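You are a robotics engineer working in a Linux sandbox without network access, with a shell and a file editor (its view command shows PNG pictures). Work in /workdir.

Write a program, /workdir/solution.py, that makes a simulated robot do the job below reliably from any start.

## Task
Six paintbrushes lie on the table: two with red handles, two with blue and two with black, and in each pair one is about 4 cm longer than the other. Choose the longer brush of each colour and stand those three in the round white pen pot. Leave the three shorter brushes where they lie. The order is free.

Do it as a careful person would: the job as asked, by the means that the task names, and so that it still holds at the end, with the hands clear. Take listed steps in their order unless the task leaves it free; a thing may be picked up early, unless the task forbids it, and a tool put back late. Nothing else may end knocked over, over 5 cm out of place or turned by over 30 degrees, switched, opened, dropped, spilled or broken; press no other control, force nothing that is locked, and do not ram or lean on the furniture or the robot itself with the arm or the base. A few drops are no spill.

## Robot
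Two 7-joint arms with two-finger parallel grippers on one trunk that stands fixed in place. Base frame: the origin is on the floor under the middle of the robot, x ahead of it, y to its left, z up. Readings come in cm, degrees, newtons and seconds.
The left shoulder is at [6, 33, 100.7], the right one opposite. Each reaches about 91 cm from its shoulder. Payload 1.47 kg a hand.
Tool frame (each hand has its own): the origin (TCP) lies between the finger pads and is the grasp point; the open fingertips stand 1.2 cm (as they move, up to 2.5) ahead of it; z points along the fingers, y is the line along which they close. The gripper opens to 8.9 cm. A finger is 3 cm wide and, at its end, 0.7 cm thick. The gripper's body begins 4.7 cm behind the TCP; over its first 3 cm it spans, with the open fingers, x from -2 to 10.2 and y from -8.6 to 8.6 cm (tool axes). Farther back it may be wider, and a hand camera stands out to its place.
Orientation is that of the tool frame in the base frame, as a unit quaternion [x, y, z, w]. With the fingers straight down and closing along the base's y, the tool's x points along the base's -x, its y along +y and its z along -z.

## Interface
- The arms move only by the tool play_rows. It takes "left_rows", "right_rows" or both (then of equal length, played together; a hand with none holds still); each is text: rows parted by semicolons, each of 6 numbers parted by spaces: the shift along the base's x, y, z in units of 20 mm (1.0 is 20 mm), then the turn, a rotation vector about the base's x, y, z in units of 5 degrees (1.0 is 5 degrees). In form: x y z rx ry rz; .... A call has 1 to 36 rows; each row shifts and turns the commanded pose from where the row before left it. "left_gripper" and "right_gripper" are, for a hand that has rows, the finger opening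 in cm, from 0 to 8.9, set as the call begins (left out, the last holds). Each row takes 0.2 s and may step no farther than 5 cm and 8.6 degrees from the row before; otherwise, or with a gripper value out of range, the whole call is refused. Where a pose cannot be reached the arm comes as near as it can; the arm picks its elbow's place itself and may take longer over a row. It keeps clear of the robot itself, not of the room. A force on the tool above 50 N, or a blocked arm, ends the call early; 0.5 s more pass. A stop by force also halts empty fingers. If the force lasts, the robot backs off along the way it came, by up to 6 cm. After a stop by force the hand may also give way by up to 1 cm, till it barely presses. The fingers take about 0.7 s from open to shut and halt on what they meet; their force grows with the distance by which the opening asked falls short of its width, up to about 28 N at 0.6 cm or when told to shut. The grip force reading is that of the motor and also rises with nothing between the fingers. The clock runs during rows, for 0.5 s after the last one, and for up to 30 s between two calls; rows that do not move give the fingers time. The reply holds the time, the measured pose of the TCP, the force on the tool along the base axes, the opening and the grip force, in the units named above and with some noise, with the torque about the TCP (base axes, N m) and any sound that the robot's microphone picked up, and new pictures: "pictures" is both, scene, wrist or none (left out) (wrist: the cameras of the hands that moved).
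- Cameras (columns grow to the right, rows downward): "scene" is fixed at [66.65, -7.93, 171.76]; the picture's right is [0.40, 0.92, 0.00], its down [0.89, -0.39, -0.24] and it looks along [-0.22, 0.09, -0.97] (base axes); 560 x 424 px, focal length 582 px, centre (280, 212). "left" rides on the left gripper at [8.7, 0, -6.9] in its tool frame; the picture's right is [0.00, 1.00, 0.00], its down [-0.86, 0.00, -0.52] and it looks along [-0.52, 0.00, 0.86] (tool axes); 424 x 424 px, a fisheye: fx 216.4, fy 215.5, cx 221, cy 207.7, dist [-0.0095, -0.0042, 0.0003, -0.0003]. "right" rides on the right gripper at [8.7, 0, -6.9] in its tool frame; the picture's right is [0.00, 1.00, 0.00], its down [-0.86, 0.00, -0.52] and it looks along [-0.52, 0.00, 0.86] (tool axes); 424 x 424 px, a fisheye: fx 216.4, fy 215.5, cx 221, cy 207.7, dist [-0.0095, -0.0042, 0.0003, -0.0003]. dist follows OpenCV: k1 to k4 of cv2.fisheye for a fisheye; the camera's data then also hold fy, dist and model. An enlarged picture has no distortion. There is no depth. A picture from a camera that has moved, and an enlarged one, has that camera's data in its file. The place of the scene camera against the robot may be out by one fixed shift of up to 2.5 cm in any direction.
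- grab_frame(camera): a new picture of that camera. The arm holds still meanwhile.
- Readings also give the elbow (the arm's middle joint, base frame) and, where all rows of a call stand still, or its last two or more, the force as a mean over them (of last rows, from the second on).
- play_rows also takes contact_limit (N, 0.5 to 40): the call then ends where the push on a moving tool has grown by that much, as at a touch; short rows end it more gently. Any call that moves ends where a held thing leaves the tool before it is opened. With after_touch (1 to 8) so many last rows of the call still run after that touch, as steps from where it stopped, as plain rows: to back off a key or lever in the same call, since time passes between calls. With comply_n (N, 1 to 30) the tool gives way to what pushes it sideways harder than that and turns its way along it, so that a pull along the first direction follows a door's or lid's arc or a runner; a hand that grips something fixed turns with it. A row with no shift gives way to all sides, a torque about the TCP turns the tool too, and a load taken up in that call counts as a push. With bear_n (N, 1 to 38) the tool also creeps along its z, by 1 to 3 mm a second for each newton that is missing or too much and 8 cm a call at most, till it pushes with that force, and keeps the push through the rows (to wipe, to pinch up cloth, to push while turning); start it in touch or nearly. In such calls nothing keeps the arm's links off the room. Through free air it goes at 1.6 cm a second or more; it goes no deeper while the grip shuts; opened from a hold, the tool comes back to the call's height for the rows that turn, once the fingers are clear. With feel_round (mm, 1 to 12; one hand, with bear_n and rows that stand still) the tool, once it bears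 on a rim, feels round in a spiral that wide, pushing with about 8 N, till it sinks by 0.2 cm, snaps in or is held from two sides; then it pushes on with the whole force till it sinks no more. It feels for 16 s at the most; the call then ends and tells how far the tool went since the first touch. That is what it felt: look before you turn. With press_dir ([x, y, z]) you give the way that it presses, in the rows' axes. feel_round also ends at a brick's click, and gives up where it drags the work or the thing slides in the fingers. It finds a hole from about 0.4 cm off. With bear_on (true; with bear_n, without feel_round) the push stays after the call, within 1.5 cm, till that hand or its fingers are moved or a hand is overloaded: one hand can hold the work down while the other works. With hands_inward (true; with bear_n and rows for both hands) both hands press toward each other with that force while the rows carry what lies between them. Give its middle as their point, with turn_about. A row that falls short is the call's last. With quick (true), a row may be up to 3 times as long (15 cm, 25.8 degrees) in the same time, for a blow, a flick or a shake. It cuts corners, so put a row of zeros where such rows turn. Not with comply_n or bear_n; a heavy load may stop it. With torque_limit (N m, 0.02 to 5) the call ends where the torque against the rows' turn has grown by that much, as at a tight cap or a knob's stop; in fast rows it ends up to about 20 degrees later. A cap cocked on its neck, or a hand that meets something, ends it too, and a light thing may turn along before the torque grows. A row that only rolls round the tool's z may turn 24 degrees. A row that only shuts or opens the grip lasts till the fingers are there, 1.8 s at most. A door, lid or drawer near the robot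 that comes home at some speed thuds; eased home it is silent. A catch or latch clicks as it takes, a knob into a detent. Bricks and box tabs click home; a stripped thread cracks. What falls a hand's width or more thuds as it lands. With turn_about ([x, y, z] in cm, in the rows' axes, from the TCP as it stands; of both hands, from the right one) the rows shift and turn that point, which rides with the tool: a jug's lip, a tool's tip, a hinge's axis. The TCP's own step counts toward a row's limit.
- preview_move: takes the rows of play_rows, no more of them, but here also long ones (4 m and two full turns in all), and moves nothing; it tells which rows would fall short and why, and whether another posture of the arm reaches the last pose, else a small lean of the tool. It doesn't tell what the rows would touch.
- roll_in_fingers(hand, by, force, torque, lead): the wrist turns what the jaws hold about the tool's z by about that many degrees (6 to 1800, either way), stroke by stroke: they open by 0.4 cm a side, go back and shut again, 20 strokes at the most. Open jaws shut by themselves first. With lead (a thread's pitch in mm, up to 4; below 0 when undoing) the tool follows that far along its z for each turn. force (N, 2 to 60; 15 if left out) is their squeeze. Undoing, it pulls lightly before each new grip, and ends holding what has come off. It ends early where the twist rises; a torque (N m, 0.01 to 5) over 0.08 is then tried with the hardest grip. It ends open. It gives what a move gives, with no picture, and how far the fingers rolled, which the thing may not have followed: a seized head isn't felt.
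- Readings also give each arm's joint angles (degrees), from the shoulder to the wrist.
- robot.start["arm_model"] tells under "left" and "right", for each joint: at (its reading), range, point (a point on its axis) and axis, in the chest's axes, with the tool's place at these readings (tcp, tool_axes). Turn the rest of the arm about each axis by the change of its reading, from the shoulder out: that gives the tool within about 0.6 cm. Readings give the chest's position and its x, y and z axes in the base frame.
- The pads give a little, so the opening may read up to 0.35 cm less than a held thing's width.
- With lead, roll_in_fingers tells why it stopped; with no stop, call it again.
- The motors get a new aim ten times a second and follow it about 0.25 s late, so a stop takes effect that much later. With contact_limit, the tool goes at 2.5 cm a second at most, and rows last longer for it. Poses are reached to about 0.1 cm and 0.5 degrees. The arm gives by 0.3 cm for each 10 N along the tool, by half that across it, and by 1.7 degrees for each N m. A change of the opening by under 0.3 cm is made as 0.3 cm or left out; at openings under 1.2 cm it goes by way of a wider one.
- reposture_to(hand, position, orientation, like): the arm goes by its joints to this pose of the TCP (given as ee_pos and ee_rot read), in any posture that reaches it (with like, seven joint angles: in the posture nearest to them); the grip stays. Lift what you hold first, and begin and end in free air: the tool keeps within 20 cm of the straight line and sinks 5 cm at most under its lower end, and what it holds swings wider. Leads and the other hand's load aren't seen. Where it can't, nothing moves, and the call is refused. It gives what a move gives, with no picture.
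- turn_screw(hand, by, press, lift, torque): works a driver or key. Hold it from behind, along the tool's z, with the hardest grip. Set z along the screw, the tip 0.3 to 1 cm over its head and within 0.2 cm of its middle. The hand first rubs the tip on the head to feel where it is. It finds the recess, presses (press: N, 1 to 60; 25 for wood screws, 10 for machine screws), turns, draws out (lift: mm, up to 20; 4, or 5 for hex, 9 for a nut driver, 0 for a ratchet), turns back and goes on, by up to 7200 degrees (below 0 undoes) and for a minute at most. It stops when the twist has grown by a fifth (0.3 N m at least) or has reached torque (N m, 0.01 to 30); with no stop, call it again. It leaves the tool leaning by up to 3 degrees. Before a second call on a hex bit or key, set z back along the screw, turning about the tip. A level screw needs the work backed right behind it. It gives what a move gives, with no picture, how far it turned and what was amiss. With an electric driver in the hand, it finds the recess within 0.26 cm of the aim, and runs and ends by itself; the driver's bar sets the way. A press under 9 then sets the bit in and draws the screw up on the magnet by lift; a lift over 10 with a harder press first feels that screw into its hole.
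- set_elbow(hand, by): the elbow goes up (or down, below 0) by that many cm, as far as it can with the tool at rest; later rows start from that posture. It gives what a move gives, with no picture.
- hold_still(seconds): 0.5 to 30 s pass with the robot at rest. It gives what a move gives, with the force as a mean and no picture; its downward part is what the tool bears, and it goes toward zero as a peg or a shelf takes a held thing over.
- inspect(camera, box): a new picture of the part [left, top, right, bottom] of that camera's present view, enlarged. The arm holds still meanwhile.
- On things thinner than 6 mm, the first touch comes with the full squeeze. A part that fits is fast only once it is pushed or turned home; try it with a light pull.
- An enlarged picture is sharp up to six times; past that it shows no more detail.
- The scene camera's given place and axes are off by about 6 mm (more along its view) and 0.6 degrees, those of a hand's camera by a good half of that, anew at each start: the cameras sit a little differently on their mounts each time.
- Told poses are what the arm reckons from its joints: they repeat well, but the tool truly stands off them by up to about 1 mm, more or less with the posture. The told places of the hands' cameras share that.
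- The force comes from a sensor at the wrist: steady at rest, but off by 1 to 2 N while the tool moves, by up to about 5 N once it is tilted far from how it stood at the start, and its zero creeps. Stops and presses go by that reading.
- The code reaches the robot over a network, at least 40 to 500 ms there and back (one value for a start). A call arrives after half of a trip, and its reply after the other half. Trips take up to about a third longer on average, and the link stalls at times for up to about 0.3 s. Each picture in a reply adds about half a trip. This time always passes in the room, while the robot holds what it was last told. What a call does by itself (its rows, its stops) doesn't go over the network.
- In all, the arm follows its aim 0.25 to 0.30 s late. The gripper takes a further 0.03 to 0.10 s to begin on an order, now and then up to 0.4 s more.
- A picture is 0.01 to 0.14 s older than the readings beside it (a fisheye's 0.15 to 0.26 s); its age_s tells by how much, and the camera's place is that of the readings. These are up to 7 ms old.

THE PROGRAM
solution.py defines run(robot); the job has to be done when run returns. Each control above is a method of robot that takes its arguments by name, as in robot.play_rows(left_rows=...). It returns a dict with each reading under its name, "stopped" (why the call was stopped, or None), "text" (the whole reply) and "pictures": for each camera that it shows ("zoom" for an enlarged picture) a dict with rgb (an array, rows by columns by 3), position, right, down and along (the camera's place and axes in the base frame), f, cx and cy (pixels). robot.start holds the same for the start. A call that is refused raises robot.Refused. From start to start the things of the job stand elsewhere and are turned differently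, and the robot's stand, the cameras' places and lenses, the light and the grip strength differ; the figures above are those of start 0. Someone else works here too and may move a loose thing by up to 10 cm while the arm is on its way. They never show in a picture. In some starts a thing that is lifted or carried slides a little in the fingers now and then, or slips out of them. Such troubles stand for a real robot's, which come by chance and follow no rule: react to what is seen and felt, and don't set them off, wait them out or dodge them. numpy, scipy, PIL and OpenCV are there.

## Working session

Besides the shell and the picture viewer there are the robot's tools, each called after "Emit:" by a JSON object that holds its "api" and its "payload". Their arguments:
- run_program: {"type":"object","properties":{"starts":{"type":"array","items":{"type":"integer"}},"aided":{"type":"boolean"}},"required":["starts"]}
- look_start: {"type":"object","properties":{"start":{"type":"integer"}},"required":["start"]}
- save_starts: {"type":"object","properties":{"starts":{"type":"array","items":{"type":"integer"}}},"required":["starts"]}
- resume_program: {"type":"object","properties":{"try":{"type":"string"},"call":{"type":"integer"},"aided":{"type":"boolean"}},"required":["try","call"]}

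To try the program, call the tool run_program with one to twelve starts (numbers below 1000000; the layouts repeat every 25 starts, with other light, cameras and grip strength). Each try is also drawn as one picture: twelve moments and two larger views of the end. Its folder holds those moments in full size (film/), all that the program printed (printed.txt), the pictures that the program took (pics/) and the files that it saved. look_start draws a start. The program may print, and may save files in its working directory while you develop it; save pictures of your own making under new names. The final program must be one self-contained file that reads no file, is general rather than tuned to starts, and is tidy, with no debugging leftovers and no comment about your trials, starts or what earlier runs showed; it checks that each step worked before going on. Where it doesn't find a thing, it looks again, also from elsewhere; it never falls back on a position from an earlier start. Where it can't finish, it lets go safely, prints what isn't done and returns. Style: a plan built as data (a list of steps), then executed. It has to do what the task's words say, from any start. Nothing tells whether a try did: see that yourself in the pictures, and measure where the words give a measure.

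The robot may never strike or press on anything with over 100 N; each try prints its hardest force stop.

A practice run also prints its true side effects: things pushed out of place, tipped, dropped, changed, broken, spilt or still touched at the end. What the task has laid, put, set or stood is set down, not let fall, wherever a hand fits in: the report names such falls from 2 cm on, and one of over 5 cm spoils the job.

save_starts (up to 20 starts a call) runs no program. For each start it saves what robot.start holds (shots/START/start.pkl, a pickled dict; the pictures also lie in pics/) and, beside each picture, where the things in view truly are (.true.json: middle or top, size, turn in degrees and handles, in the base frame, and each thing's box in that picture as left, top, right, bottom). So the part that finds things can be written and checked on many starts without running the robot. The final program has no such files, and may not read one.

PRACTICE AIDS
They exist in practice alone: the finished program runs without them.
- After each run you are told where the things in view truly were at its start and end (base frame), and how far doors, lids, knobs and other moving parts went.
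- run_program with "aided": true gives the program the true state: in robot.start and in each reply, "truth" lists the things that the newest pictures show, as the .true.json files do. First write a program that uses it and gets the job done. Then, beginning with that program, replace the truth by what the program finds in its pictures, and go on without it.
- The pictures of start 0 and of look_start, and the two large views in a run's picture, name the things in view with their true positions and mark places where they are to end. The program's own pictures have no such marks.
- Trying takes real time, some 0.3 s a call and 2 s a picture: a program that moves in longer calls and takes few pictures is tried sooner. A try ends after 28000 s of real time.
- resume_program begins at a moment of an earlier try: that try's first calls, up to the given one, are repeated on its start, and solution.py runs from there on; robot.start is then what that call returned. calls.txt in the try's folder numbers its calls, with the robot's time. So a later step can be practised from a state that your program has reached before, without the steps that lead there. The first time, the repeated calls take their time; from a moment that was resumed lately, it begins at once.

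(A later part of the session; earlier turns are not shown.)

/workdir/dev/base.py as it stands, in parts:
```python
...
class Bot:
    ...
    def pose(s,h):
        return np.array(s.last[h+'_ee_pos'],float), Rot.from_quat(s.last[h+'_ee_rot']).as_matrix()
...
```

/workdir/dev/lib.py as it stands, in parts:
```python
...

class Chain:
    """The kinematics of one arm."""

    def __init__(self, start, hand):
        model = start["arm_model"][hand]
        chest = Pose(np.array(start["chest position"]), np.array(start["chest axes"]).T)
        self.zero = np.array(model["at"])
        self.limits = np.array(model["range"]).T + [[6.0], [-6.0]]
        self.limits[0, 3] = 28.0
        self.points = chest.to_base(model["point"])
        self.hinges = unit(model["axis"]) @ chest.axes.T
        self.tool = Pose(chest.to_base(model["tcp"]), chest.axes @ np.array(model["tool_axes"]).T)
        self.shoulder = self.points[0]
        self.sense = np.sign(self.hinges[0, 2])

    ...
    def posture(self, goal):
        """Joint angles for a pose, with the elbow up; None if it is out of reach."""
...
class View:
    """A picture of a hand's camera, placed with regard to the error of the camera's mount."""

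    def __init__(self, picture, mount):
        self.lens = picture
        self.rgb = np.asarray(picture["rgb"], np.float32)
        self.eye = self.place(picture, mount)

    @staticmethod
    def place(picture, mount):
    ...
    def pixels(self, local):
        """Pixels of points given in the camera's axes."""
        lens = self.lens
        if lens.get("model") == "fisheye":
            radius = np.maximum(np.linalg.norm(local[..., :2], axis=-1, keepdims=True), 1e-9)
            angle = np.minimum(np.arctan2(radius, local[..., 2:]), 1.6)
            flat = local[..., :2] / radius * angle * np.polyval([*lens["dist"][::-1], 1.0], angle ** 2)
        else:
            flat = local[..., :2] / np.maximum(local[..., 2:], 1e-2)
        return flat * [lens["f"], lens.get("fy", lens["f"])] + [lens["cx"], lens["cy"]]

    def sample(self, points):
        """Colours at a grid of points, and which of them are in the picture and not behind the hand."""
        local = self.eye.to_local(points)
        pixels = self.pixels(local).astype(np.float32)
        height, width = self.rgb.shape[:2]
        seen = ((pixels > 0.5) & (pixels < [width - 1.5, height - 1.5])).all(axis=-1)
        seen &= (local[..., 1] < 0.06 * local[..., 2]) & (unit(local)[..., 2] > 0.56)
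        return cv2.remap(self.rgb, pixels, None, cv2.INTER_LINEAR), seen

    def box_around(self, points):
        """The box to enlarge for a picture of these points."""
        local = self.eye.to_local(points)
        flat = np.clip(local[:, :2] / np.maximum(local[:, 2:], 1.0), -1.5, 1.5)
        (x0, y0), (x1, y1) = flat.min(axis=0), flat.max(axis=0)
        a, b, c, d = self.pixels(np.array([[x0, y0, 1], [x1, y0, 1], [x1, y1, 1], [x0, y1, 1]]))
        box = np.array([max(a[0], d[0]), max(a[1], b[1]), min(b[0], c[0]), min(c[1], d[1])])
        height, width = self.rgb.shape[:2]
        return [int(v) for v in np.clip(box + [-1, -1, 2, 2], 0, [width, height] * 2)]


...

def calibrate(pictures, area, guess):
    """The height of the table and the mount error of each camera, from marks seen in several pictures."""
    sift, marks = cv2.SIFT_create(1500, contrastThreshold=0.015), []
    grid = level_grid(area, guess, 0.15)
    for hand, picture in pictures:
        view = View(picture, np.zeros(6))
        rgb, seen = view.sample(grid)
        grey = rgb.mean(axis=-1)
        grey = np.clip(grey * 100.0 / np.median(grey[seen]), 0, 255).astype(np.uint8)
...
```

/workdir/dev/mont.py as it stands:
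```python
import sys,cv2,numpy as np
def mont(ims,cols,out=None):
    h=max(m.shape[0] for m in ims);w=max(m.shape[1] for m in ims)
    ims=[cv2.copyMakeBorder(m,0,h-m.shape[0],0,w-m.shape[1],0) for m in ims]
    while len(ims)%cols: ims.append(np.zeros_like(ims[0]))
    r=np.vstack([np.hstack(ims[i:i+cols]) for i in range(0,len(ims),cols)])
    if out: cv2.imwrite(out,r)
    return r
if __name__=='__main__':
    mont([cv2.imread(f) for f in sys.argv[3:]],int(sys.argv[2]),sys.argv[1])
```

View /tmp/m4.png

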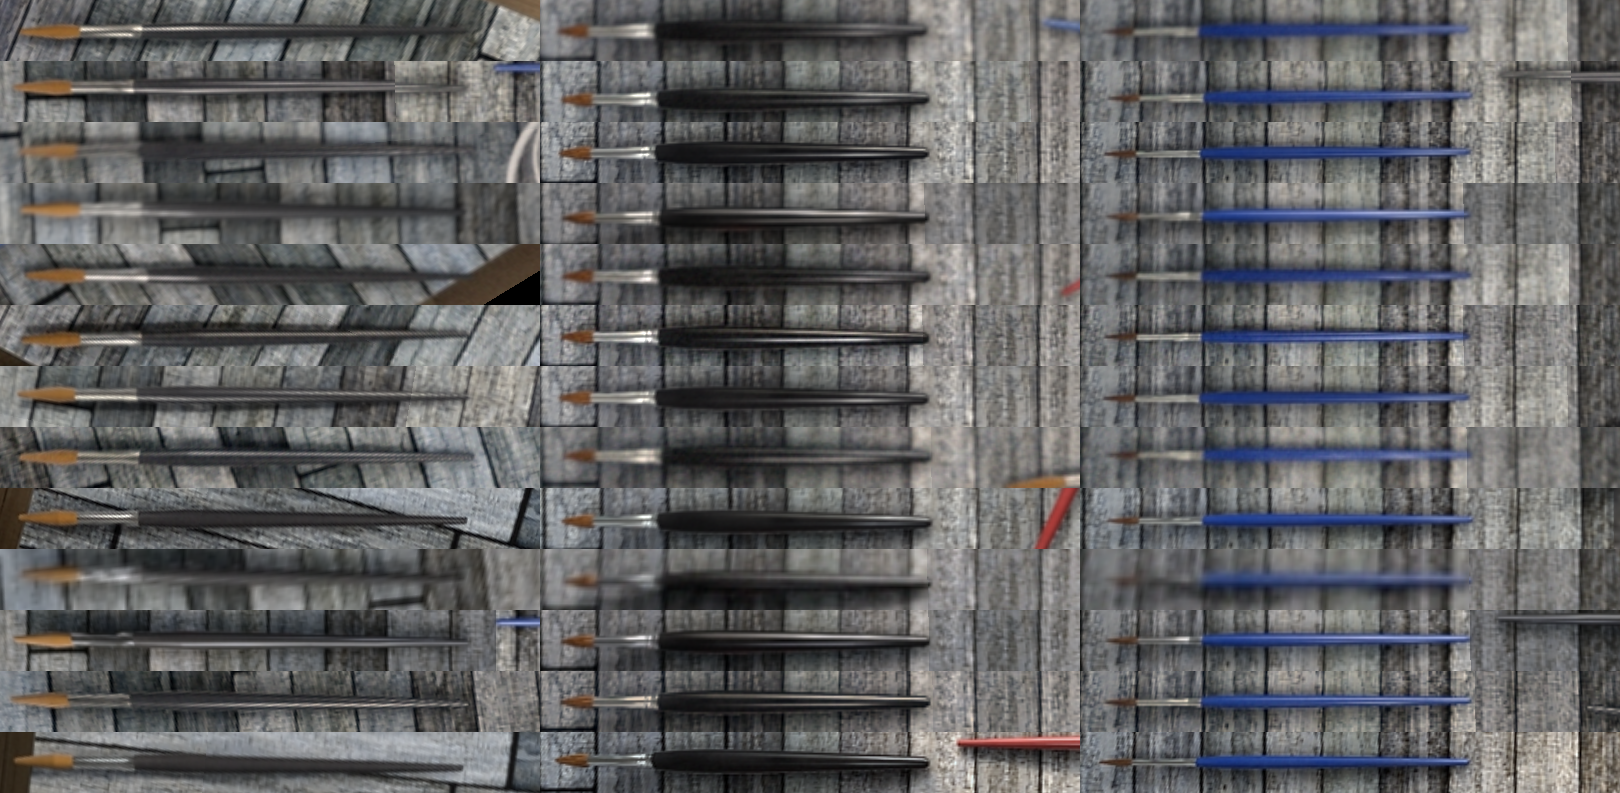

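```bash
cd /workdir; cat > dev/b_view.py <<'EOF'


# ---------------------------------------------------------------- cameras

class View:
    """A picture of a hand's camera, placed with regard to the error of the camera's mount."""

    def __init__(self, picture, mount):
        self.lens = picture
        self.rgb = np.array(picture["rgb"], np.float32)
        self.eye = self.place(picture, mount)

    @staticmethod
    def place(picture, mount):
        told = np.c_[picture["right"], picture["down"], picture["along"]]
        return Pose(picture["position"] + told @ mount[:3],
                    told @ Rotation.from_rotvec(mount[3:], degrees=True).as_matrix())

    def pixels(self, local):
        """Pixels of points given in the camera's axes."""
        lens = self.lens
        if lens.get("model") == "fisheye":
            radius = np.maximum(np.linalg.norm(local[..., :2], axis=-1, keepdims=True), 1e-9)
            angle = np.minimum(np.arctan2(radius, local[..., 2:]), 1.6)
            flat = local[..., :2] / radius * angle * np.polyval([*lens["dist"][::-1], 1.0], angle ** 2)
        else:
            flat = local[..., :2] / np.maximum(local[..., 2:], 1e-2)
        return flat * [lens["f"], lens.get("fy", lens["f"])] + [lens["cx"], lens["cy"]] - 0.5

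    def sample(self, points):
        """Colours at a grid of points, and which of them are in the picture and not behind the hand."""
        local = self.eye.to_local(points)
        pixels = np.clip(self.pixels(local), -9, 9999).astype(np.float32)
        height, width = self.rgb.shape[:2]
        seen = ((pixels > 1.5) & (pixels < [width - 2.5, height - 2.5])).all(axis=-1)
        seen &= (local[..., 1] < 0.05 * local[..., 2]) & (unit(local)[..., 2] > 0.56)
        return cv2.remap(self.rgb, pixels, None, cv2.INTER_LINEAR), seen

    def box_around(self, points):
        """The box to enlarge for a picture of these points."""
        local = self.eye.to_local(points)
        flat = np.clip(local[:, :2] / np.maximum(local[:, 2:], 1.0), -1.5, [1.5, 0.1])
        (x0, y0), (x1, y1) = flat.min(axis=0), flat.max(axis=0)
        a, b, c, d = self.pixels(np.array([[x0, y0, 1], [x1, y0, 1], [x1, y1, 1], [x0, y1, 1]]))
        box = np.array([max(a[0], d[0]), max(a[1], b[1]), min(b[0], c[0]), min(c[1], d[1])])
        height, width = self.rgb.shape[:2]
        return [int(v) for v in np.clip(box + [-1, -1, 3, 3], 0, [width, height] * 2)]


class Sight:
    """What a hand's camera sees from where it stands, in colours relative to the table's."""

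    def __init__(self, robot, hand, mount, table):
        self.robot, self.hand, self.mount = robot, hand, mount
        self.whole = View(robot.grab_frame(camera=hand)["pictures"][hand], mount)
        rgb, seen = self.whole.sample(level_grid(table.area, table.z, 0.5))
        if seen.sum() < 50:
            raise Setback(f"the {hand} camera doesn't see the table")
        self.whole.rgb /= np.maximum(np.median(rgb[seen], axis=0), 1.0)
        self.views = [self.whole]

    def enlarge(self, points, margin=0.0):
        """Adds a sharper picture of the room round these points."""
        box = self.whole.box_around((np.reshape(points, (-1, 1, 3)) + margin * np.r_[np.eye(3), -np.eye(3)])
                                    .reshape(-1, 3))
        if min(box[2] - box[0], box[3] - box[1]) < 12:
            return
        view = View(self.robot.inspect(camera=self.hand, box=box)["pictures"]["zoom"], self.mount)
        lens, (height, width) = view.lens, view.rgb.shape[:2]
        probes = view.eye.to_base(level_grid(((3, width - 3), (3, height - 3)), lens["f"], 4.0)
                                  - [lens["cx"], lens["cy"], 0])
        (known, seen), (new, _) = self.whole.sample(probes), view.sample(probes)
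        if seen.sum() > 50:
            view.rgb *= known[seen].mean(axis=0) / np.maximum(new[seen].mean(axis=0), 1.0)
            self.views = sorted(self.views + [view], key=lambda v: v.lens["f"])

    def cover(self, area, z):
        """Adds sharper pictures of a level area, tile by tile."""
        xs, ys = (np.linspace(low, high, int(np.ceil((high - low) / 30.0)) + 1) for low, high in area)
        for x0, x1 in zip(xs, xs[1:]):
            for y0, y1 in zip(ys, ys[1:]):
                self.enlarge([[x, y, z] for x in (x0, x1) for y in (y0, y1)], 0.5)

    def sample(self, points):
        rgb, seen = np.ones(points.shape, np.float32), np.zeros(points.shape[:-1], bool)
        for view in self.views:
            colours, shown = view.sample(points)
            rgb[shown] = colours[shown]
            seen |= shown
        return rgb, seen


def level_grid(area, z, step):
    (x0, x1), (y0, y1) = area
    x, y = np.meshgrid(np.arange(x0, x1, step), np.arange(y0, y1, step), indexing="ij")
    return np.stack([x, y, np.full_like(x, z)], axis=-1)


def calibrate(pictures, guess):
    """The table and each camera's mount error, from marks on the table that several pictures show."""
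    step = 0.15
    sift, grid, marks = cv2.SIFT_create(1500, contrastThreshold=0.015), level_grid(WORK_AREA, guess, step), []
    for hand, picture in pictures:
        view = View(picture, np.zeros(6))
        rgb, seen = view.sample(grid)
        grey = rgb.mean(axis=-1)
        grey = np.clip(grey * 100.0 / np.median(grey[seen]), 0, 255).astype(np.uint8)
        spots, codes = sift.detectAndCompute(grey, ndimage.binary_erosion(seen, iterations=8).astype(np.uint8))
        if len(spots) > 20:
            points = grid[0, 0] + step * np.array([[spot.pt[1] - 0.25, spot.pt[0] - 0.25, 0.0] for spot in spots])
            marks.append((HANDS.index(hand), picture, view.eye.to_local(points), codes))
    pairs = []
    for (i, first, rays, codes), (j, second, other_rays, other_codes) in combinations(marks, 2):
        good = [a for a, b in cv2.BFMatcher().knnMatch(codes, other_codes, 2) if a.distance < 0.75 * b.distance]
        pairs.append(((i, first, rays[[m.queryIdx for m in good]]),
                      (j, second, other_rays[[m.trainIdx for m in good]])))
    if not pairs:
        raise Setback("the cameras show no table")

    def landings(values, side):
        places = []
        for camera, picture, rays in (pair[side] for pair in pairs):
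            eye = View.place(picture, values[1:].reshape(2, 6)[camera])
            rays = rays @ eye.axes.T
            places.append(eye.at[:2] + rays[:, :2] * (values[0] - eye.at[2]) / rays[:, 2:])
        return np.concatenate(places)

    def gaps(values):
        return landings(values, 0) - landings(values, 1)

    values = max((np.r_[z, np.zeros(12)] for z in np.arange(guess - 15, guess + 15, 0.25)),
                 key=lambda v: np.sum(np.linalg.norm(gaps(v), axis=1) < 1.0))
    for within in (2.0, 0.3):
        keep = np.linalg.norm(gaps(values), axis=1) < within
        if keep.sum() < 60:
            raise Setback("the cameras don't agree on the table")
        values = least_squares(lambda v: np.r_[gaps(v)[keep].ravel() / 0.15, v[1:] / 0.3], values, loss="soft_l1").x
    area = np.percentile(landings(values, 0)[keep], [0.5, 99.5], axis=0).T
    return Table(values[0], area), dict(zip(HANDS, values[1:].reshape(2, 6)))
EOF
cat > dev/a_head.py <<'EOF'
"""Stands the longer red, blue and black paintbrush in the white pen pot, bristles up.

Lengths are in cm and angles in degrees, in the robot's base frame unless said otherwise.
"""
from dataclasses import dataclass, field, replace
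from itertools import combinations, product

import cv2
import numpy as np
from scipy import ndimage
from scipy.optimize import least_squares
from scipy.spatial.transform import Rotation

HANDS = ("left", "right")
COLOURS = ("red", "blue", "black")
UP = np.array([0.0, 0.0, 1.0])
WORK_AREA = ((38.0, 94.0), (-52.0, 60.0))   # what the arms can reach in front of the robot

POT_RADIUS, POT_HEIGHT, POT_WALL, POT_FLOOR = 4.0, 9.8, 0.3, 0.4
HANDLE_RADIUS = 0.45
LONGEST_BRUSH = 25.5


class Setback(Exception):
    """A step didn't work; the plan has to be made anew."""


# ---------------------------------------------------------------- geometry

def unit(v):
    v = np.asarray(v, float)
    return v / np.maximum(np.linalg.norm(v, axis=-1, keepdims=True), 1e-12)


def wrap(degrees):
    return (degrees + 180.0) % 360.0 - 180.0


def bearing(v):
    return float(np.degrees(np.arctan2(v[1], v[0])))


def heading(degrees):
    a = np.radians(degrees)
    return np.stack([np.cos(a), np.sin(a), np.zeros_like(a)], axis=-1)


def spin(axis, degrees):
    """The matrix of a turn about a unit axis."""
    x, y, z = axis
    cross = np.array([[0.0, -z, y], [z, 0.0, -x], [-y, x, 0.0]])
    a = np.radians(degrees)
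    return np.eye(3) + np.sin(a) * cross + (1.0 - np.cos(a)) * cross @ cross


def tool_axes(yaw, pitch=0.0):
    """Fingers down with the camera on the side of `yaw`, then raised toward that side by `pitch`."""
    return spin(UP, yaw) @ spin((0, 1, 0), -pitch) @ np.diag([1.0, -1.0, -1.0])


def around(point, reach):
    return (point[0] - reach, point[0] + reach), (point[1] - reach, point[1] + reach)


@dataclass
class Pose:
    at: np.ndarray
    axes: np.ndarray

    def shifted(self, by):
        return Pose(self.at + by, self.axes)

    def inverse(self):
        return Pose(-self.at @ self.axes, self.axes.T)

    def to_base(self, points):
        return np.asarray(points) @ self.axes.T + self.at

    def to_local(self, points):
        return (np.asarray(points) - self.at) @ self.axes


@dataclass
class Table:
    z: float
    area: np.ndarray


@dataclass(eq=False)
class Brush:
    colour: str
    tip: np.ndarray     # the point of the bristles
    way: np.ndarray     # from the handle's end to the tip
    length: float
    tuft: float         # the length of the bristles

    def point(self, from_tip):
        return self.tip - np.multiply.outer(from_tip, self.way)

    @property
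    def foot(self):
        return self.point(self.length)

    @property
    def middle(self):
        return self.point(self.length / 2)

    def points(self, count=24):
        return self.point(np.linspace(0.0, self.length, count))

    def moved(self, pose):
        return replace(self, tip=pose.to_base(self.tip), way=pose.axes @ self.way)

    def distance(self, points):
        """From points to the brush's axis."""
        nearest = self.point(np.clip((self.tip - points) @ self.way, 0.0, self.length))
        return np.linalg.norm(points - nearest, axis=-1)
EOF
python3 - <<'EOF'
s=open('/workdir/dev/a_geom.py').read()
open('/workdir/dev/d_chain.py','w').write('\n\n# ---------------------------------------------------------------- arms\n\n'+s[s.index('class Chain'):])
EOF
cat > dev/c_find.py <<'EOF'


# ---------------------------------------------------------------- finding things

def tints(rgb):
    """How strongly each colour looks like a red or blue handle or like bristles, and how light it is."""
    r, g, b = np.moveaxis(np.log(rgb + 0.3), -1, 0)
    return {"red": r - g - 1.5 * np.maximum(g - b, 0.0), "blue": np.minimum(b - g, b - r),
            "tuft": np.minimum(np.minimum(r - b, 4.0 * (g - b)), 4.0 * (r - g)),
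            "light": np.log(rgb.mean(axis=-1) + 0.15)}


def slender(values, step):
    """Keeps of a map only what stands out and is no wider than a brush."""
    size = int(1.7 / step) | 1
    return cv2.morphologyEx(cv2.GaussianBlur(values, (0, 0), 0.9), cv2.MORPH_TOPHAT,
                            cv2.getStructuringElement(cv2.MORPH_ELLIPSE, (size, size)))


def main_axis(points, weights=None):
    centre = np.average(points, axis=0, weights=weights)
    return centre, np.linalg.eigh(np.cov(points.T, aweights=weights))[1][:, -1]


def strip(origin, way, along, across, normal=UP):
    """A grid of points that runs back from `origin` against `way`."""
    return origin - along[:, None, None] * way + across[None, :, None] * unit(np.cross(normal, way))


def measure_tuft(sight, centre, way, within, normal=UP):
    """The tip and the root of the bristles whose middle is `within` (along, across) of `centre`, or None."""
    step = 0.04
    along, across = (np.arange(-reach, reach, step) for reach in (within[0] + 2.2, within[1] + 1.6))
    grid = strip(centre, way, along, across, normal)
    rgb, seen = sight.sample(grid)
    tuft = slender(tints(rgb)["tuft"], step)
    core = cv2.GaussianBlur(tuft, (0, 0), sigmaX=1.5, sigmaY=6.0)
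    core *= (np.abs(along)[:, None] < within[0]) & (np.abs(across) < within[1])
    peak = np.unravel_index(np.argmax(core), core.shape)
    labels, _ = ndimage.label(tuft > 0.4 * core[peak])
    blob = labels == labels[peak]
    if core[peak] < 0.07 or not labels[peak] or not seen[ndimage.binary_dilation(blob, iterations=3)].all():
        return None
    if not 0.1 < blob.sum() * step ** 2 < 3.5:
        return None
    middle, axis = main_axis(grid[blob])
    axis *= np.sign(axis @ way)
    low, high = np.percentile((grid[blob] - middle) @ axis, [0.7, 100])
    return (middle + high * axis, middle + low * axis) if 0.7 < high - low < 4.5 else None


def coloured_handles(grid, strength):
    """Straight runs of a handle's colour: the thick end of each and the way toward it."""
    points, weights = grid[strength > 0.11], strength[strength > 0.11]
    for _ in range(8):
        if len(points) < 120:
            return
        normals = heading(np.arange(0.0, 180.0, 1.5))
        bins = np.round((points - grid[0, 0]) @ normals.T / 0.1).astype(int) + 1500
        votes = ndimage.gaussian_filter1d([np.bincount(b, minlength=3000) * 1.0 for b in bins.T], 2.5, axis=1)
        angle, offset = np.unravel_index(np.argmax(votes), votes.shape)
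        near, way = np.abs(bins[:, angle] - offset) <= 6, np.cross(UP, normals[angle])
        for _ in range(3):
            order = np.flatnonzero(near)[np.argsort(points[near] @ way)]
            run = max(np.split(order, np.flatnonzero(np.diff(points[order] @ way) > 0.8) + 1), key=len)
            if len(run) < 10:
                break
            centre, way = main_axis(points[run], weights[run])
            near = np.abs((points - centre) @ np.cross(UP, way)) < 0.65
        else:
            along = (points[run] - centre) @ way
            if np.ptp(along) > 4.0:
                yield from sorted([(centre + along.max() * way, way), (centre + along.min() * way, -way)],
                                  key=lambda end: np.linalg.norm(end[0] - centre))
        points, weights = np.delete(points, run, axis=0), np.delete(weights, run)


def handle_end(along, evidence):
    """Where the evidence for a handle gives out."""
    return along[np.argmax(np.cumsum(evidence))]


def trace_coloured(sight, colour, neck, way):
    """The brush whose red or blue handle begins at `neck`, or None if no ferrule and bristles follow it."""
    sight.enlarge([neck, neck + 7.0 * way], 1.5)
    tuft = measure_tuft(sight, neck + 4.3 * way, way, (1.5, 0.4))
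    if tuft is None or (tuft[1] - neck) @ way < 1.5:
        return None
    head = (tuft[0] - neck) @ way
    tip, along = neck + head * way, np.arange(head, LONGEST_BRUSH, 0.05)
    rgb, _ = sight.sample(strip(tip, way, along, np.array([-0.1, 0.0, 0.1])))
    strength = tints(rgb)[colour].max(axis=1)
    length = handle_end(along, np.clip(strength / np.median(strength[:120]) - 0.33, -0.2, 0.2))
    return Brush(colour, tip, way, length, np.linalg.norm(tuft[0] - tuft[1]))


def darkness(sight, tip, way):
    """How much darker than the table on both sides a handle's place is."""
    across = np.arange(-1.1, 1.11, 0.1)
    rgb, seen = sight.sample(strip(tip, way, np.arange(6.2, 17.5, 0.15), across))
    shown = seen.all(axis=1)
    if shown.sum() < 30:
        return -1.0
    profile = tints(rgb[shown])["light"].mean(axis=0)
    core = profile[np.abs(across) < 0.35]
    sides = profile[across < -0.55].mean(), profile[across > 0.55].mean()
    return 0.7 * min(sides) + 0.3 * max(sides) - 0.5 * (np.median(core) + core.mean())


def trace_black(sight, centre, way):
    """The brush with a black handle behind the bristles at `centre`, or None."""
    sight.enlarge([centre], 4.0)
    tuft = measure_tuft(sight, centre, way, (0.8, 0.5))
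    if tuft is None:
        return None
    size, middle = np.linalg.norm(tuft[0] - tuft[1]), np.mean(tuft, axis=0)
    doubt = 25.0 / size ** 2
    ways = heading(bearing(tuft[0] - tuft[1]) + np.add.outer([0, 180], np.arange(-doubt, doubt, 0.4)).ravel())
    contrast = [darkness(sight, middle + size / 2 * w, w) for w in ways]
    way = ways[np.argmax(contrast)]
    tip = middle + size / 2 * way
    rgb, _ = sight.sample(strip(tip, way, np.arange(6.5, 16.0, 0.1), np.array([-0.1, 0.0, 0.1])))
    if max(contrast) < 0.06 or np.ptp(np.log(np.median(rgb, axis=(0, 1)) + 0.3)) > 0.13:
        return None
    sight.enlarge([tip - 14.0 * way, tip - LONGEST_BRUSH * way], 1.2)
    along, across = np.arange(14.0, LONGEST_BRUSH, 0.04), np.arange(-1.0, 1.01, 0.04)
    rgb, seen = sight.sample(strip(tip, way, along, across))
    light = tints(rgb)["light"]
    core, sides = np.abs(across) < 0.22, np.abs(across) > 0.55
    smooth = ndimage.gaussian_filter(light, (3.0, 2.0))
    shade = smooth[:, sides].mean(axis=1) - smooth[:, core].min(axis=1)
    lengthwise, crosswise = (ndimage.gaussian_filter1d((slope[:, core] ** 2).mean(axis=1), 4.0)
                             for slope in np.gradient(ndimage.gaussian_filter(light, 1.0)))
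    streak = (crosswise - lengthwise) / (crosswise + lengthwise + 1e-6)
    evidence = np.clip(shade / 0.2 - 1.0, -1.0, 1.0) + np.clip(streak / 0.4 - 0.8, -1.0, 1.0)
    DEBUG.append((rgb, shade, streak, evidence, max(contrast)))
    return Brush("black", tip, way, handle_end(along, np.where(seen.all(axis=1), evidence, -1.0)), size)
DEBUG=[]

def find_brushes(sight, area, table):
    """The brushes that lie on the table in an area."""
    step, z = 0.1, table.z + 0.35
    sight.cover(area, z)
    grid = level_grid(area, z, step)
    maps, found = tints(sight.sample(grid)[0]), []

    def is_new(point):
        return all(brush.distance(point) > 0.5 for brush in found)

    for colour in ("red", "blue"):
        for neck, way in coloured_handles(grid, slender(maps[colour], step)):
            if is_new(neck - 2.0 * way):
                found += filter(None, [trace_coloured(sight, colour, neck, way)])
    tufts = slender(maps["tuft"], step)
    labels, count = ndimage.label(tufts > 0.16)
    masses = ndimage.sum(tufts, labels, range(1, count + 1)) * step ** 2
    for index in np.argsort(-masses)[:14]:
        if 0.06 < masses[index] < 3.0:
            centre, way = main_axis(grid[labels == index + 1], tufts[labels == index + 1] ** 2)
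            if is_new(centre):
                found += filter(None, [trace_black(sight, centre, way)])
    return found


def find_pot(sight, area, table):
    """The middle of the pot's foot in an area, or None: a light ring, and a light disc straight below it."""
    step, pad = 0.1, 52
    wide = [(low - pad * step, high + pad * step) for low, high in area]
    grids = [level_grid(wide, table.z + z, step) for z in (POT_HEIGHT - 0.2, POT_FLOOR)]
    rim, foot = (np.where(seen, cv2.GaussianBlur(tints(rgb)["light"], (0, 0), 0.7), np.nan)
                 for rgb, seen in map(sight.sample, grids))

    def at(image, offset):
        i, j = pad + np.round(offset[:2] / step).astype(int)
        return image[i:i + image.shape[0] - 2 * pad, j:j + image.shape[1] - 2 * pad]

    ring, disc, ways = 0.0, 0.0, heading(np.arange(0.0, 360.0, 6.0))
    for way in ways:
        inside, wire, outside = (at(rim, (POT_RADIUS - POT_WALL / 2 + d) * way) for d in (-0.55, 0.0, 0.55))
        ring += np.nan_to_num(np.tanh((wire - inside) / 0.15) + np.tanh((wire - outside) / 0.15)) / 2
        inside, outside = (at(foot, (POT_RADIUS + d) * way) for d in (-0.6, 0.7))
        disc += np.nan_to_num(np.tanh((inside - outside) / 0.15))
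    score = cv2.GaussianBlur((0.7 * ring + 0.3 * disc) / len(ways), (0, 0), 0.7)
    i, j = np.unravel_index(np.argmax(score), score.shape)
    s2=score.copy(); s2[max(0,i-8):i+8,max(0,j-8):j+8]=0; DEBUG.append((score[i,j],s2.max()))
    return grids[1][i + pad, j + pad] - POT_FLOOR * UP if score[i, j] > 0.4 else None
EOF
cat > dev/collect.py <<'EOF'

import pickle
def run(robot):
    ch={h:Chain(robot.start,h) for h in HANDS}; data={}; truth={}
    def note(r):
        for t in r.get('truth',[]): truth[t['name'],tuple(np.round(t['centre']))]=t
        return r
    note(robot.start)
    def go(h,at,yaw,pitch):
        g=Pose(np.array(at,float),tool_axes(yaw,pitch)); q=ch[h].posture(g)
        r=robot.reposture_to(hand=h,position=list(g.at),orientation=list(Rotation.from_matrix(g.axes).as_quat()),like=list(q))
        return h,note(robot.grab_frame(camera=h))['pictures'][h]
    pics=[]
    for h,y,s in (('left',24,1),('right',-16,-1)):
        pics+=[go(h,(52,y-4*s,105),-75*s,0),go(h,(54,y,108),-20*s,50),go(h,(55,y,108),0,5)]
    table,mounts=calibrate(pics,73); data['table']=table
    for h,area in (('left',((40,88),(-18,60))),('right',((40,88),(-52,22)))):
        s=Sight(robot,h,mounts[h],table); find_brushes(s,area,table); s.robot=None; data[h]=(s,area)
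    pot=find_pot(*data['right'],table)
    for h,s in (('left',1),('right',-1)):
        at=np.array([44,34*s,114]); go(h,at,bearing(pot-at),40)
    for h in HANDS:
        s=Sight(robot,h,mounts[h],table); s.enlarge([pot,pot+10*UP],12); s.robot=None; data['w'+h]=s
    data['truth']=list(truth.values())
    def plain(s): return dict(mount=s.mount,views=[(v.lens,v.rgb.mean(axis=(0,1))/v.lens['rgb'].mean(axis=(0,1))) for v in s.views])
    pickle.dump(dict(truth=data['truth'],table=(table.z,table.area),**{h:(plain(data[h][0]),data[h][1]) for h in HANDS},**{'w'+h:plain(data['w'+h]) for h in HANDS}),open('data.pkl','wb'))
EOF
cat > dev/off.py <<'EOF'
import sys,pickle,time,glob,os; sys.path.insert(0,'/workdir/dev')
os.system('cd /workdir/dev; cat a_head.py b_view.py c_find.py d_chain.py > lib.py')
from lib import *
import lib
from mont import mont
np.set_printoptions(precision=2,suppress=True,linewidth=200)
class Off(Sight):
    def __init__(s,d):
        s.views=[]
        for lens,gain in d['views']:
            v=View(lens,d['mount']); v.rgb*=gain; s.views.append(v)
            if lens.get('model')=='fisheye': s.whole=v
    def enlarge(s,*a,**k): pass
def truths(d):
    out=[]
    for t in d:
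        if 'brush' in t['name'] and t['centre'][0]<86:
            long=t['name']=='art brush'; e=heading(t['yaw'] if long else 90.); L=22.5 if long else 18.4
            out.append(Brush(t['name'],np.array(t['centre'])+e*L/2,e,L,0))
    return out
EOF
cat > /tmp/t.py <<'EOF'
import sys; sys.path.insert(0,'/workdir/dev')
from off import *
for s in (0,1,14):
    d=pickle.load(open(f'data/{s}.pkl','rb'))
    table,m=calibrate([(h,p) for h in HANDS for p in d[h]['raws']],73); print(table)
    for h,area in (('left',((40,88),(-18,60))),('right',((40,88),(-52,22)))):
        vs=[]
        for p in [d[h]['raws'][1]]+d[h]['tiles']:
            c,ok=View(p,m[h]).sample(level_grid(table.area,table.z,.5)); vs.append((p,1/np.median(c[ok],axis=0)))
        S=Off(dict(mount=m[h],views=vs)); t=time.time()
        for b in find_brushes(S,area,table): print(s,h,b.colour,b.middle,round(bearing(b.way),1),round(b.length,1),round(b.tuft,1))
        print(time.time()-t,find_pot(S,area,table),lib.DEBUG[-1],time.time()-t)
EOF
python3 /tmp/t.py; cat dev/lib.py dev/collect.py > solution.py
```

```text
Table(z=np.float64(76.0523504233779), area=array([[ 47.55,  87.74],
       [-31.38,  37.12]]))
0 left red [71.14  2.18 76.4 ] -90.1 22.6 2.8
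0 left red [60.03 36.77 76.4 ] 90.3 18.1 1.4
0 left blue [66.01 10.69 76.4 ] -97.4 22.5 2.8
0 left black [53.15 -1.42 76.4 ] -68.5 22.4 2.5
0 left black [66.95 36.9  76.4 ] 89.4 18.4 1.5
0 left black [72.35 55.04 76.4 ] 78.6 14.0 2.5
1.3773987293243408 None (np.float32(0.25249636), np.float32(0.25220886)) 2.4154953956604004
0 right red [71.14  2.28 76.4 ] -90.4 22.4 3.0
0 right blue [66.03 10.86 76.4 ] -97.7 22.3 3.0
0 right black [53.21 -1.5  76.4 ] -67.9 22.4 3.1
0.7222046852111816 [ 58.4  -20.1   76.05] (np.float32(0.8142861), np.float32(0.267093)) 1.4823517799377441
Table(z=np.float64(76.18940287252182), area=array([[ 52.09,  86.74],
       [-31.81,  38.74]]))
1 left red [76.79 28.96 76.54] 83.8 22.5 2.8
1 left red [64.69 36.6  76.54] 90.3 18.1 1.4
1 left blue [53.82 30.57 76.54] -90.1 22.5 3.0
1 left blue [57.78 36.6  76.54] 90.4 18.1 1.6
1 left black [59.15 12.28 76.54] -92.5 17.5 2.8
1 left black [71.48 36.79 76.54] 88.6 18.4 1.6
1.1434004306793213 None (np.float32(0.27140313), np.float32(0.26986757)) 2.0688552856445312
1 right black [58.78 14.61 76.54] -90.4 21.9 3.1
1 right black [ 59.56 -12.68  76.54] -4.4 15.3 4.4
0.49057936668395996 [ 62.3  -19.5   76.19] (np.float32(0.81809485), np.float32(0.2554679)) 1.5671625137329102
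Table(z=np.float64(76.11548702663194), area=array([[ 51.66,  88.56],
       [-35.94,  37.52]]))
14 left red [73.04 19.91 76.47] -90.0 22.6 2.8
14 left red [65.08 41.89 76.47] 89.8 18.5 1.5
14 left blue [58.27 15.82 76.47] -67.6 22.8 2.9
14 left blue [58.07 41.93 76.47] 90.0 18.6 1.7
14 left black [62.43  2.25 76.47] -172.5 22.5 2.8
14 left black [71.89 42.11 76.47] 87.8 18.6 1.6
0.8993847370147705 [ 64.8  -10.1   76.12] (np.float32(0.50066835), np.float32(0.2590538)) 1.7135717868804932
14 right red [72.85 17.62 76.47] -90.0 17.6 3.2
14 right blue [58.19 15.79 76.47] -66.8 22.0 3.0
14 right black [62.43  2.1  76.47] -175.4 22.0 2.5
14 right black [ 63.16 -38.7   76.47] 178.2 17.7 4.3
0.7192211151123047 [ 64.5  -10.1   76.12] (np.float32(0.71180737), np.float32(0.30102602)) 1.5761656761169434
```

```bash
cd /workdir; sed -i 's/go(h,(52,y-4\*s,105),-75\*s,0)/go(h,(62,y+4*s,104),-140*s,0)/' dev/collect.py; cat dev/a_head.py dev/b_view.py dev/c_find.py dev/d_chain.py dev/collect.py > solution.py; python3 -c "import solution"
```

```text
(no output)
```

Emit:
{"api": "run_program", "payload": {"starts": [26,27,29,30,31,8,34,10,36,12,39,14], "aided": true}}

```text
start 26: the program ran to its end; ended at 33 s after 59 calls; force stops 0; side effects: none; picture: runs/006_start26/film.png
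truly, at the start (base frame, cm): art brush middle [77.1, 28.9, 76.5], turned 84.0 degrees; pen pot middle [62.5, -19.5, 80.9], turned -76.0 degrees; art brush middle [54.0, 30.8, 76.5], turned -90.0 degrees; art brush middle [59.0, 15.0, 76.5], turned -90.0 degrees; blue paintbrush middle [58.0, 36.8, 76.3], turned 0.0 degrees
truly, at the end (base frame, cm): art brush middle [77.1, 28.9, 76.5], turned 84.0 degrees; pen pot middle [62.5, -19.5, 80.9], turned -76.0 degrees; art brush middle [54.0, 30.8, 76.5], turned -90.0 degrees; art brush middle [59.0, 15.0, 76.5], turned -90.0 degrees; blue paintbrush middle [58.0, 36.8, 76.3], turned 0.0 degrees; red paintbrush middle [65.0, 36.8, 76.4], turned 0.0 degrees

start 27: the program ran to its end; ended at 36 s after 55 calls; force stops 0; side effects: none; picture: runs/006_start27/film.png
truly, at the start (base frame, cm): art brush middle [76.2, 20.3, 76.5], turned -85.0 degrees; pen pot middle [58.9, -13.8, 80.9], turned 24.0 degrees; art brush middle [67.0, 9.3, 76.5], turned -95.0 degrees; art brush middle [60.4, 4.5, 76.5], turned 86.0 degrees
truly, at the end (base frame, cm): art brush middle [76.2, 20.3, 76.5], turned -85.0 degrees; pen pot middle [58.9, -13.8, 80.9], turned 24.0 degrees; art brush middle [67.0, 9.3, 76.5], turned -95.0 degrees; art brush middle [60.4, 4.5, 76.5], turned 86.0 degrees; blue paintbrush middle [58.0, 36.8, 76.3], turned 0.0 degrees; red paintbrush middle [65.0, 36.8, 76.4], turned 0.0 degrees

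start 29: the program ran to its end; ended at 34 s after 55 calls; force stops 0; side effects: none; picture: runs/006_start29/film.png
truly, at the start (base frame, cm): art brush middle [71.7, 11.2, 76.5], turned -61.0 degrees; pen pot middle [57.2, -15.1, 80.9], turned 153.0 degrees; art brush middle [61.0, 15.0, 76.5], turned -90.0 degrees; art brush middle [52.8, 8.3, 76.5], turned 58.0 degrees
truly, at the end (base frame, cm): art brush middle [71.7, 11.2, 76.5], turned -61.0 degrees; pen pot middle [57.2, -15.1, 80.9], turned 153.0 degrees; art brush middle [61.0, 15.0, 76.5], turned -90.0 degrees; art brush middle [52.8, 8.3, 76.5], turned 58.0 degrees; blue paintbrush middle [53.0, 36.8, 76.3], turned 0.0 degrees; red paintbrush middle [60.0, 36.8, 76.4], turned 0.0 degrees; black paintbrush middle [67.0, 36.8, 76.5], turned 0.0 degrees

start 30: the program ran to its end; ended at 58 s after 51 calls; force stops 0; side effects: none; picture: runs/006_start30/film.png
truly, at the start (base frame, cm): art brush middle [66.1, -5.9, 76.5], turned -169.0 degrees; pen pot middle [71.2, -23.1, 80.9], turned -169.0 degrees; art brush middle [66.0, 10.0, 76.5], turned -90.0 degrees; art brush middle [58.3, 9.2, 76.5], turned 118.0 degrees; blue paintbrush middle [58.0, 31.8, 76.3], turned 0.0 degrees
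truly, at the end (base frame, cm): art brush middle [66.1, -5.9, 76.5], turned -169.0 degrees; pen pot middle [71.2, -23.1, 80.9], turned -169.0 degrees; art brush middle [66.0, 10.0, 76.5], turned -90.0 degrees; art brush middle [58.3, 9.2, 76.5], turned 118.0 degrees; blue paintbrush middle [58.0, 31.8, 76.3], turned 0.0 degrees; red paintbrush middle [65.0, 31.8, 76.4], turned 0.0 degrees

start 31: the program ran to its end; ended at 41 s after 54 calls; force stops 0; side effects: none; picture: runs/006_start31/film.png
truly, at the start (base frame, cm): art brush middle [70.2, 12.0, 76.5], turned 99.0 degrees; pen pot middle [65.7, -30.1, 80.9], turned 56.0 degrees; art brush middle [66.0, 15.0, 76.5], turned -90.0 degrees; art brush middle [57.3, 14.5, 76.5], turned -79.0 degrees; blue paintbrush middle [58.0, 36.8, 76.3], turned 0.0 degrees; red paintbrush middle [65.0, 36.8, 76.4], turned 0.0 degrees
truly, at the end (base frame, cm): art brush middle [70.2, 12.0, 76.5], turned 99.0 degrees; pen pot middle [65.7, -30.1, 80.9], turned 56.0 degrees; art brush middle [66.0, 15.0, 76.5], turned -90.0 degrees; art brush middle [57.3, 14.5, 76.5], turned -79.0 degrees; blue paintbrush middle [58.0, 36.8, 76.3], turned 0.0 degrees; red paintbrush middle [65.0, 36.8, 76.4], turned 0.0 degrees

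start 8: the program ran to its end; ended at 29 s after 54 calls; force stops 0; side effects: none; picture: runs/006_start8/film.png
truly, at the start (base frame, cm): art brush middle [74.8, 12.9, 76.5], turned -91.0 degrees; pen pot middle [74.0, -20.8, 80.9], turned -115.0 degrees; art brush middle [67.9, 15.8, 76.5], turned 88.0 degrees; art brush middle [60.4, 3.2, 76.5], turned 105.0 degrees
truly, at the end (base frame, cm): art brush middle [74.8, 12.9, 76.5], turned -91.0 degrees; pen pot middle [74.0, -20.8, 80.9], turned -115.0 degrees; art brush middle [67.9, 15.8, 76.5], turned 88.0 degrees; art brush middle [60.4, 3.2, 76.5], turned 105.0 degrees; blue paintbrush middle [58.0, 36.8, 76.3], turned 0.0 degrees; red paintbrush middle [65.0, 36.8, 76.4], turned 0.0 degrees

start 34: the program ran to its end; ended at 33 s after 53 calls; force stops 0; side effects: none; picture: runs/006_start34/film.png
truly, at the start (base frame, cm): art brush middle [76.2, 24.4, 76.5], turned -26.0 degrees; pen pot middle [66.1, -26.6, 80.9], turned -70.0 degrees; art brush middle [61.6, 17.1, 76.5], turned 97.0 degrees; art brush middle [62.7, 0.2, 76.5], turned -165.0 degrees
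truly, at the end (base frame, cm): art brush middle [76.2, 24.4, 76.5], turned -26.0 degrees; pen pot middle [66.1, -26.6, 80.9], turned -70.0 degrees; art brush middle [61.6, 17.1, 76.5], turned 97.0 degrees; art brush middle [62.7, 0.2, 76.5], turned -165.0 degrees; blue paintbrush middle [58.0, 41.8, 76.3], turned 0.0 degrees; red paintbrush middle [65.0, 41.8, 76.4], turned 0.0 degrees

start 10: the program ran to its end; ended at 51 s after 62 calls; force stops 0; side effects: none; picture: runs/006_start10/film.png
truly, at the start (base frame, cm): art brush middle [71.7, 9.7, 76.5], turned 62.0 degrees; pen pot middle [66.9, -8.3, 80.9], turned 121.0 degrees; art brush middle [61.0, 10.0, 76.5], turned -90.0 degrees; art brush middle [55.0, 4.7, 76.5], turned -96.0 degrees
truly, at the end (base frame, cm): art brush middle [71.7, 9.7, 76.5], turned 62.0 degrees; pen pot middle [66.9, -8.3, 80.9], turned 121.0 degrees; art brush middle [61.0, 10.0, 76.5], turned -90.0 degrees; art brush middle [55.0, 4.7, 76.5], turned -96.0 degrees; blue paintbrush middle [53.0, 31.8, 76.3], turned 0.0 degrees; red paintbrush middle [60.0, 31.8, 76.4], turned 0.0 degrees; black paintbrush middle [67.0, 31.8, 76.5], turned 0.0 degrees

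start 36: the program ran to its end; ended at 43 s after 66 calls; force stops 0; side effects: none; picture: runs/006_start36/film.png
truly, at the start (base frame, cm): art brush middle [47.8, 14.9, 76.5], turned 90.0 degrees; pen pot middle [58.4, -13.2, 80.9], turned -149.0 degrees; art brush middle [73.0, 13.7, 76.5], turned -140.0 degrees; art brush middle [54.0, 10.0, 76.5], turned -90.0 degrees; blue paintbrush middle [53.0, 31.8, 76.3], turned 0.0 degrees
truly, at the end (base frame, cm): art brush middle [47.8, 14.9, 76.5], turned 90.0 degrees; pen pot middle [58.4, -13.2, 80.9], turned -149.0 degrees; art brush middle [73.0, 13.7, 76.5], turned -140.0 degrees; art brush middle [54.0, 10.0, 76.5], turned -90.0 degrees; blue paintbrush middle [53.0, 31.8, 76.3], turned 0.0 degrees; red paintbrush middle [60.0, 31.8, 76.4], turned 0.0 degrees; black paintbrush middle [67.0, 31.8, 76.5], turned 0.0 degrees

start 12: the program ran to its end; ended at 45 s after 55 calls; force stops 0; side effects: none; picture: runs/006_start12/film.png
truly, at the start (base frame, cm): art brush middle [70.9, 3.6, 76.5], turned 120.0 degrees; pen pot middle [67.3, -33.4, 80.9], turned -169.0 degrees; art brush middle [61.0, 10.0, 76.5], turned -90.0 degrees; art brush middle [54.5, -7.7, 76.5], turned -73.0 degrees; blue paintbrush middle [53.0, 31.8, 76.3], turned 0.0 degrees
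truly, at the end (base frame, cm): art brush middle [70.9, 3.6, 76.5], turned 120.0 degrees; pen pot middle [67.3, -33.4, 80.9], turned -169.0 degrees; art brush middle [61.0, 10.0, 76.5], turned -90.0 degrees; art brush middle [54.5, -7.7, 76.5], turned -73.0 degrees; blue paintbrush middle [53.0, 31.8, 76.3], turned 0.0 degrees; red paintbrush middle [60.0, 31.8, 76.4], turned 0.0 degrees; black paintbrush middle [67.0, 31.8, 76.5], turned 0.0 degrees

start 39: the program ran to its end; ended at 50 s after 49 calls; force stops 0; side effects: none; picture: runs/006_start39/film.png
truly, at the start (base frame, cm): art brush middle [73.0, 20.0, 76.5], turned -90.0 degrees; pen pot middle [64.6, -10.1, 80.9], turned 17.0 degrees; art brush middle [58.3, 15.9, 76.5], turned -67.0 degrees; art brush middle [62.5, 2.2, 76.5], turned -174.0 degrees
truly, at the end (base frame, cm): art brush middle [73.0, 20.0, 76.5], turned -90.0 degrees; pen pot middle [64.6, -10.1, 80.9], turned 17.0 degrees; art brush middle [58.3, 15.9, 76.5], turned -67.0 degrees; art brush middle [62.5, 2.2, 76.5], turned -174.0 degrees; blue paintbrush middle [58.0, 41.8, 76.3], turned 0.0 degrees; red paintbrush middle [65.0, 41.8, 76.4], turned 0.0 degrees

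start 14: the program ran to its end; ended at 35 s after 54 calls; force stops 0; side effects: none; picture: runs/006_start14/film.png
truly, at the start (base frame, cm): art brush middle [73.0, 20.0, 76.5], turned -90.0 degrees; pen pot middle [64.6, -10.1, 80.9], turned 17.0 degrees; art brush middle [58.3, 15.9, 76.5], turned -67.0 degrees; art brush middle [62.5, 2.2, 76.5], turned -174.0 degrees
truly, at the end (base frame, cm): art brush middle [73.0, 20.0, 76.5], turned -90.0 degrees; pen pot middle [64.6, -10.1, 80.9], turned 17.0 degrees; art brush middle [58.3, 15.9, 76.5], turned -67.0 degrees; art brush middle [62.5, 2.2, 76.5], turned -174.0 degrees; blue paintbrush middle [58.0, 41.8, 76.3], turned 0.0 degrees; red paintbrush middle [65.0, 41.8, 76.4], turned 0.0 degrees
```

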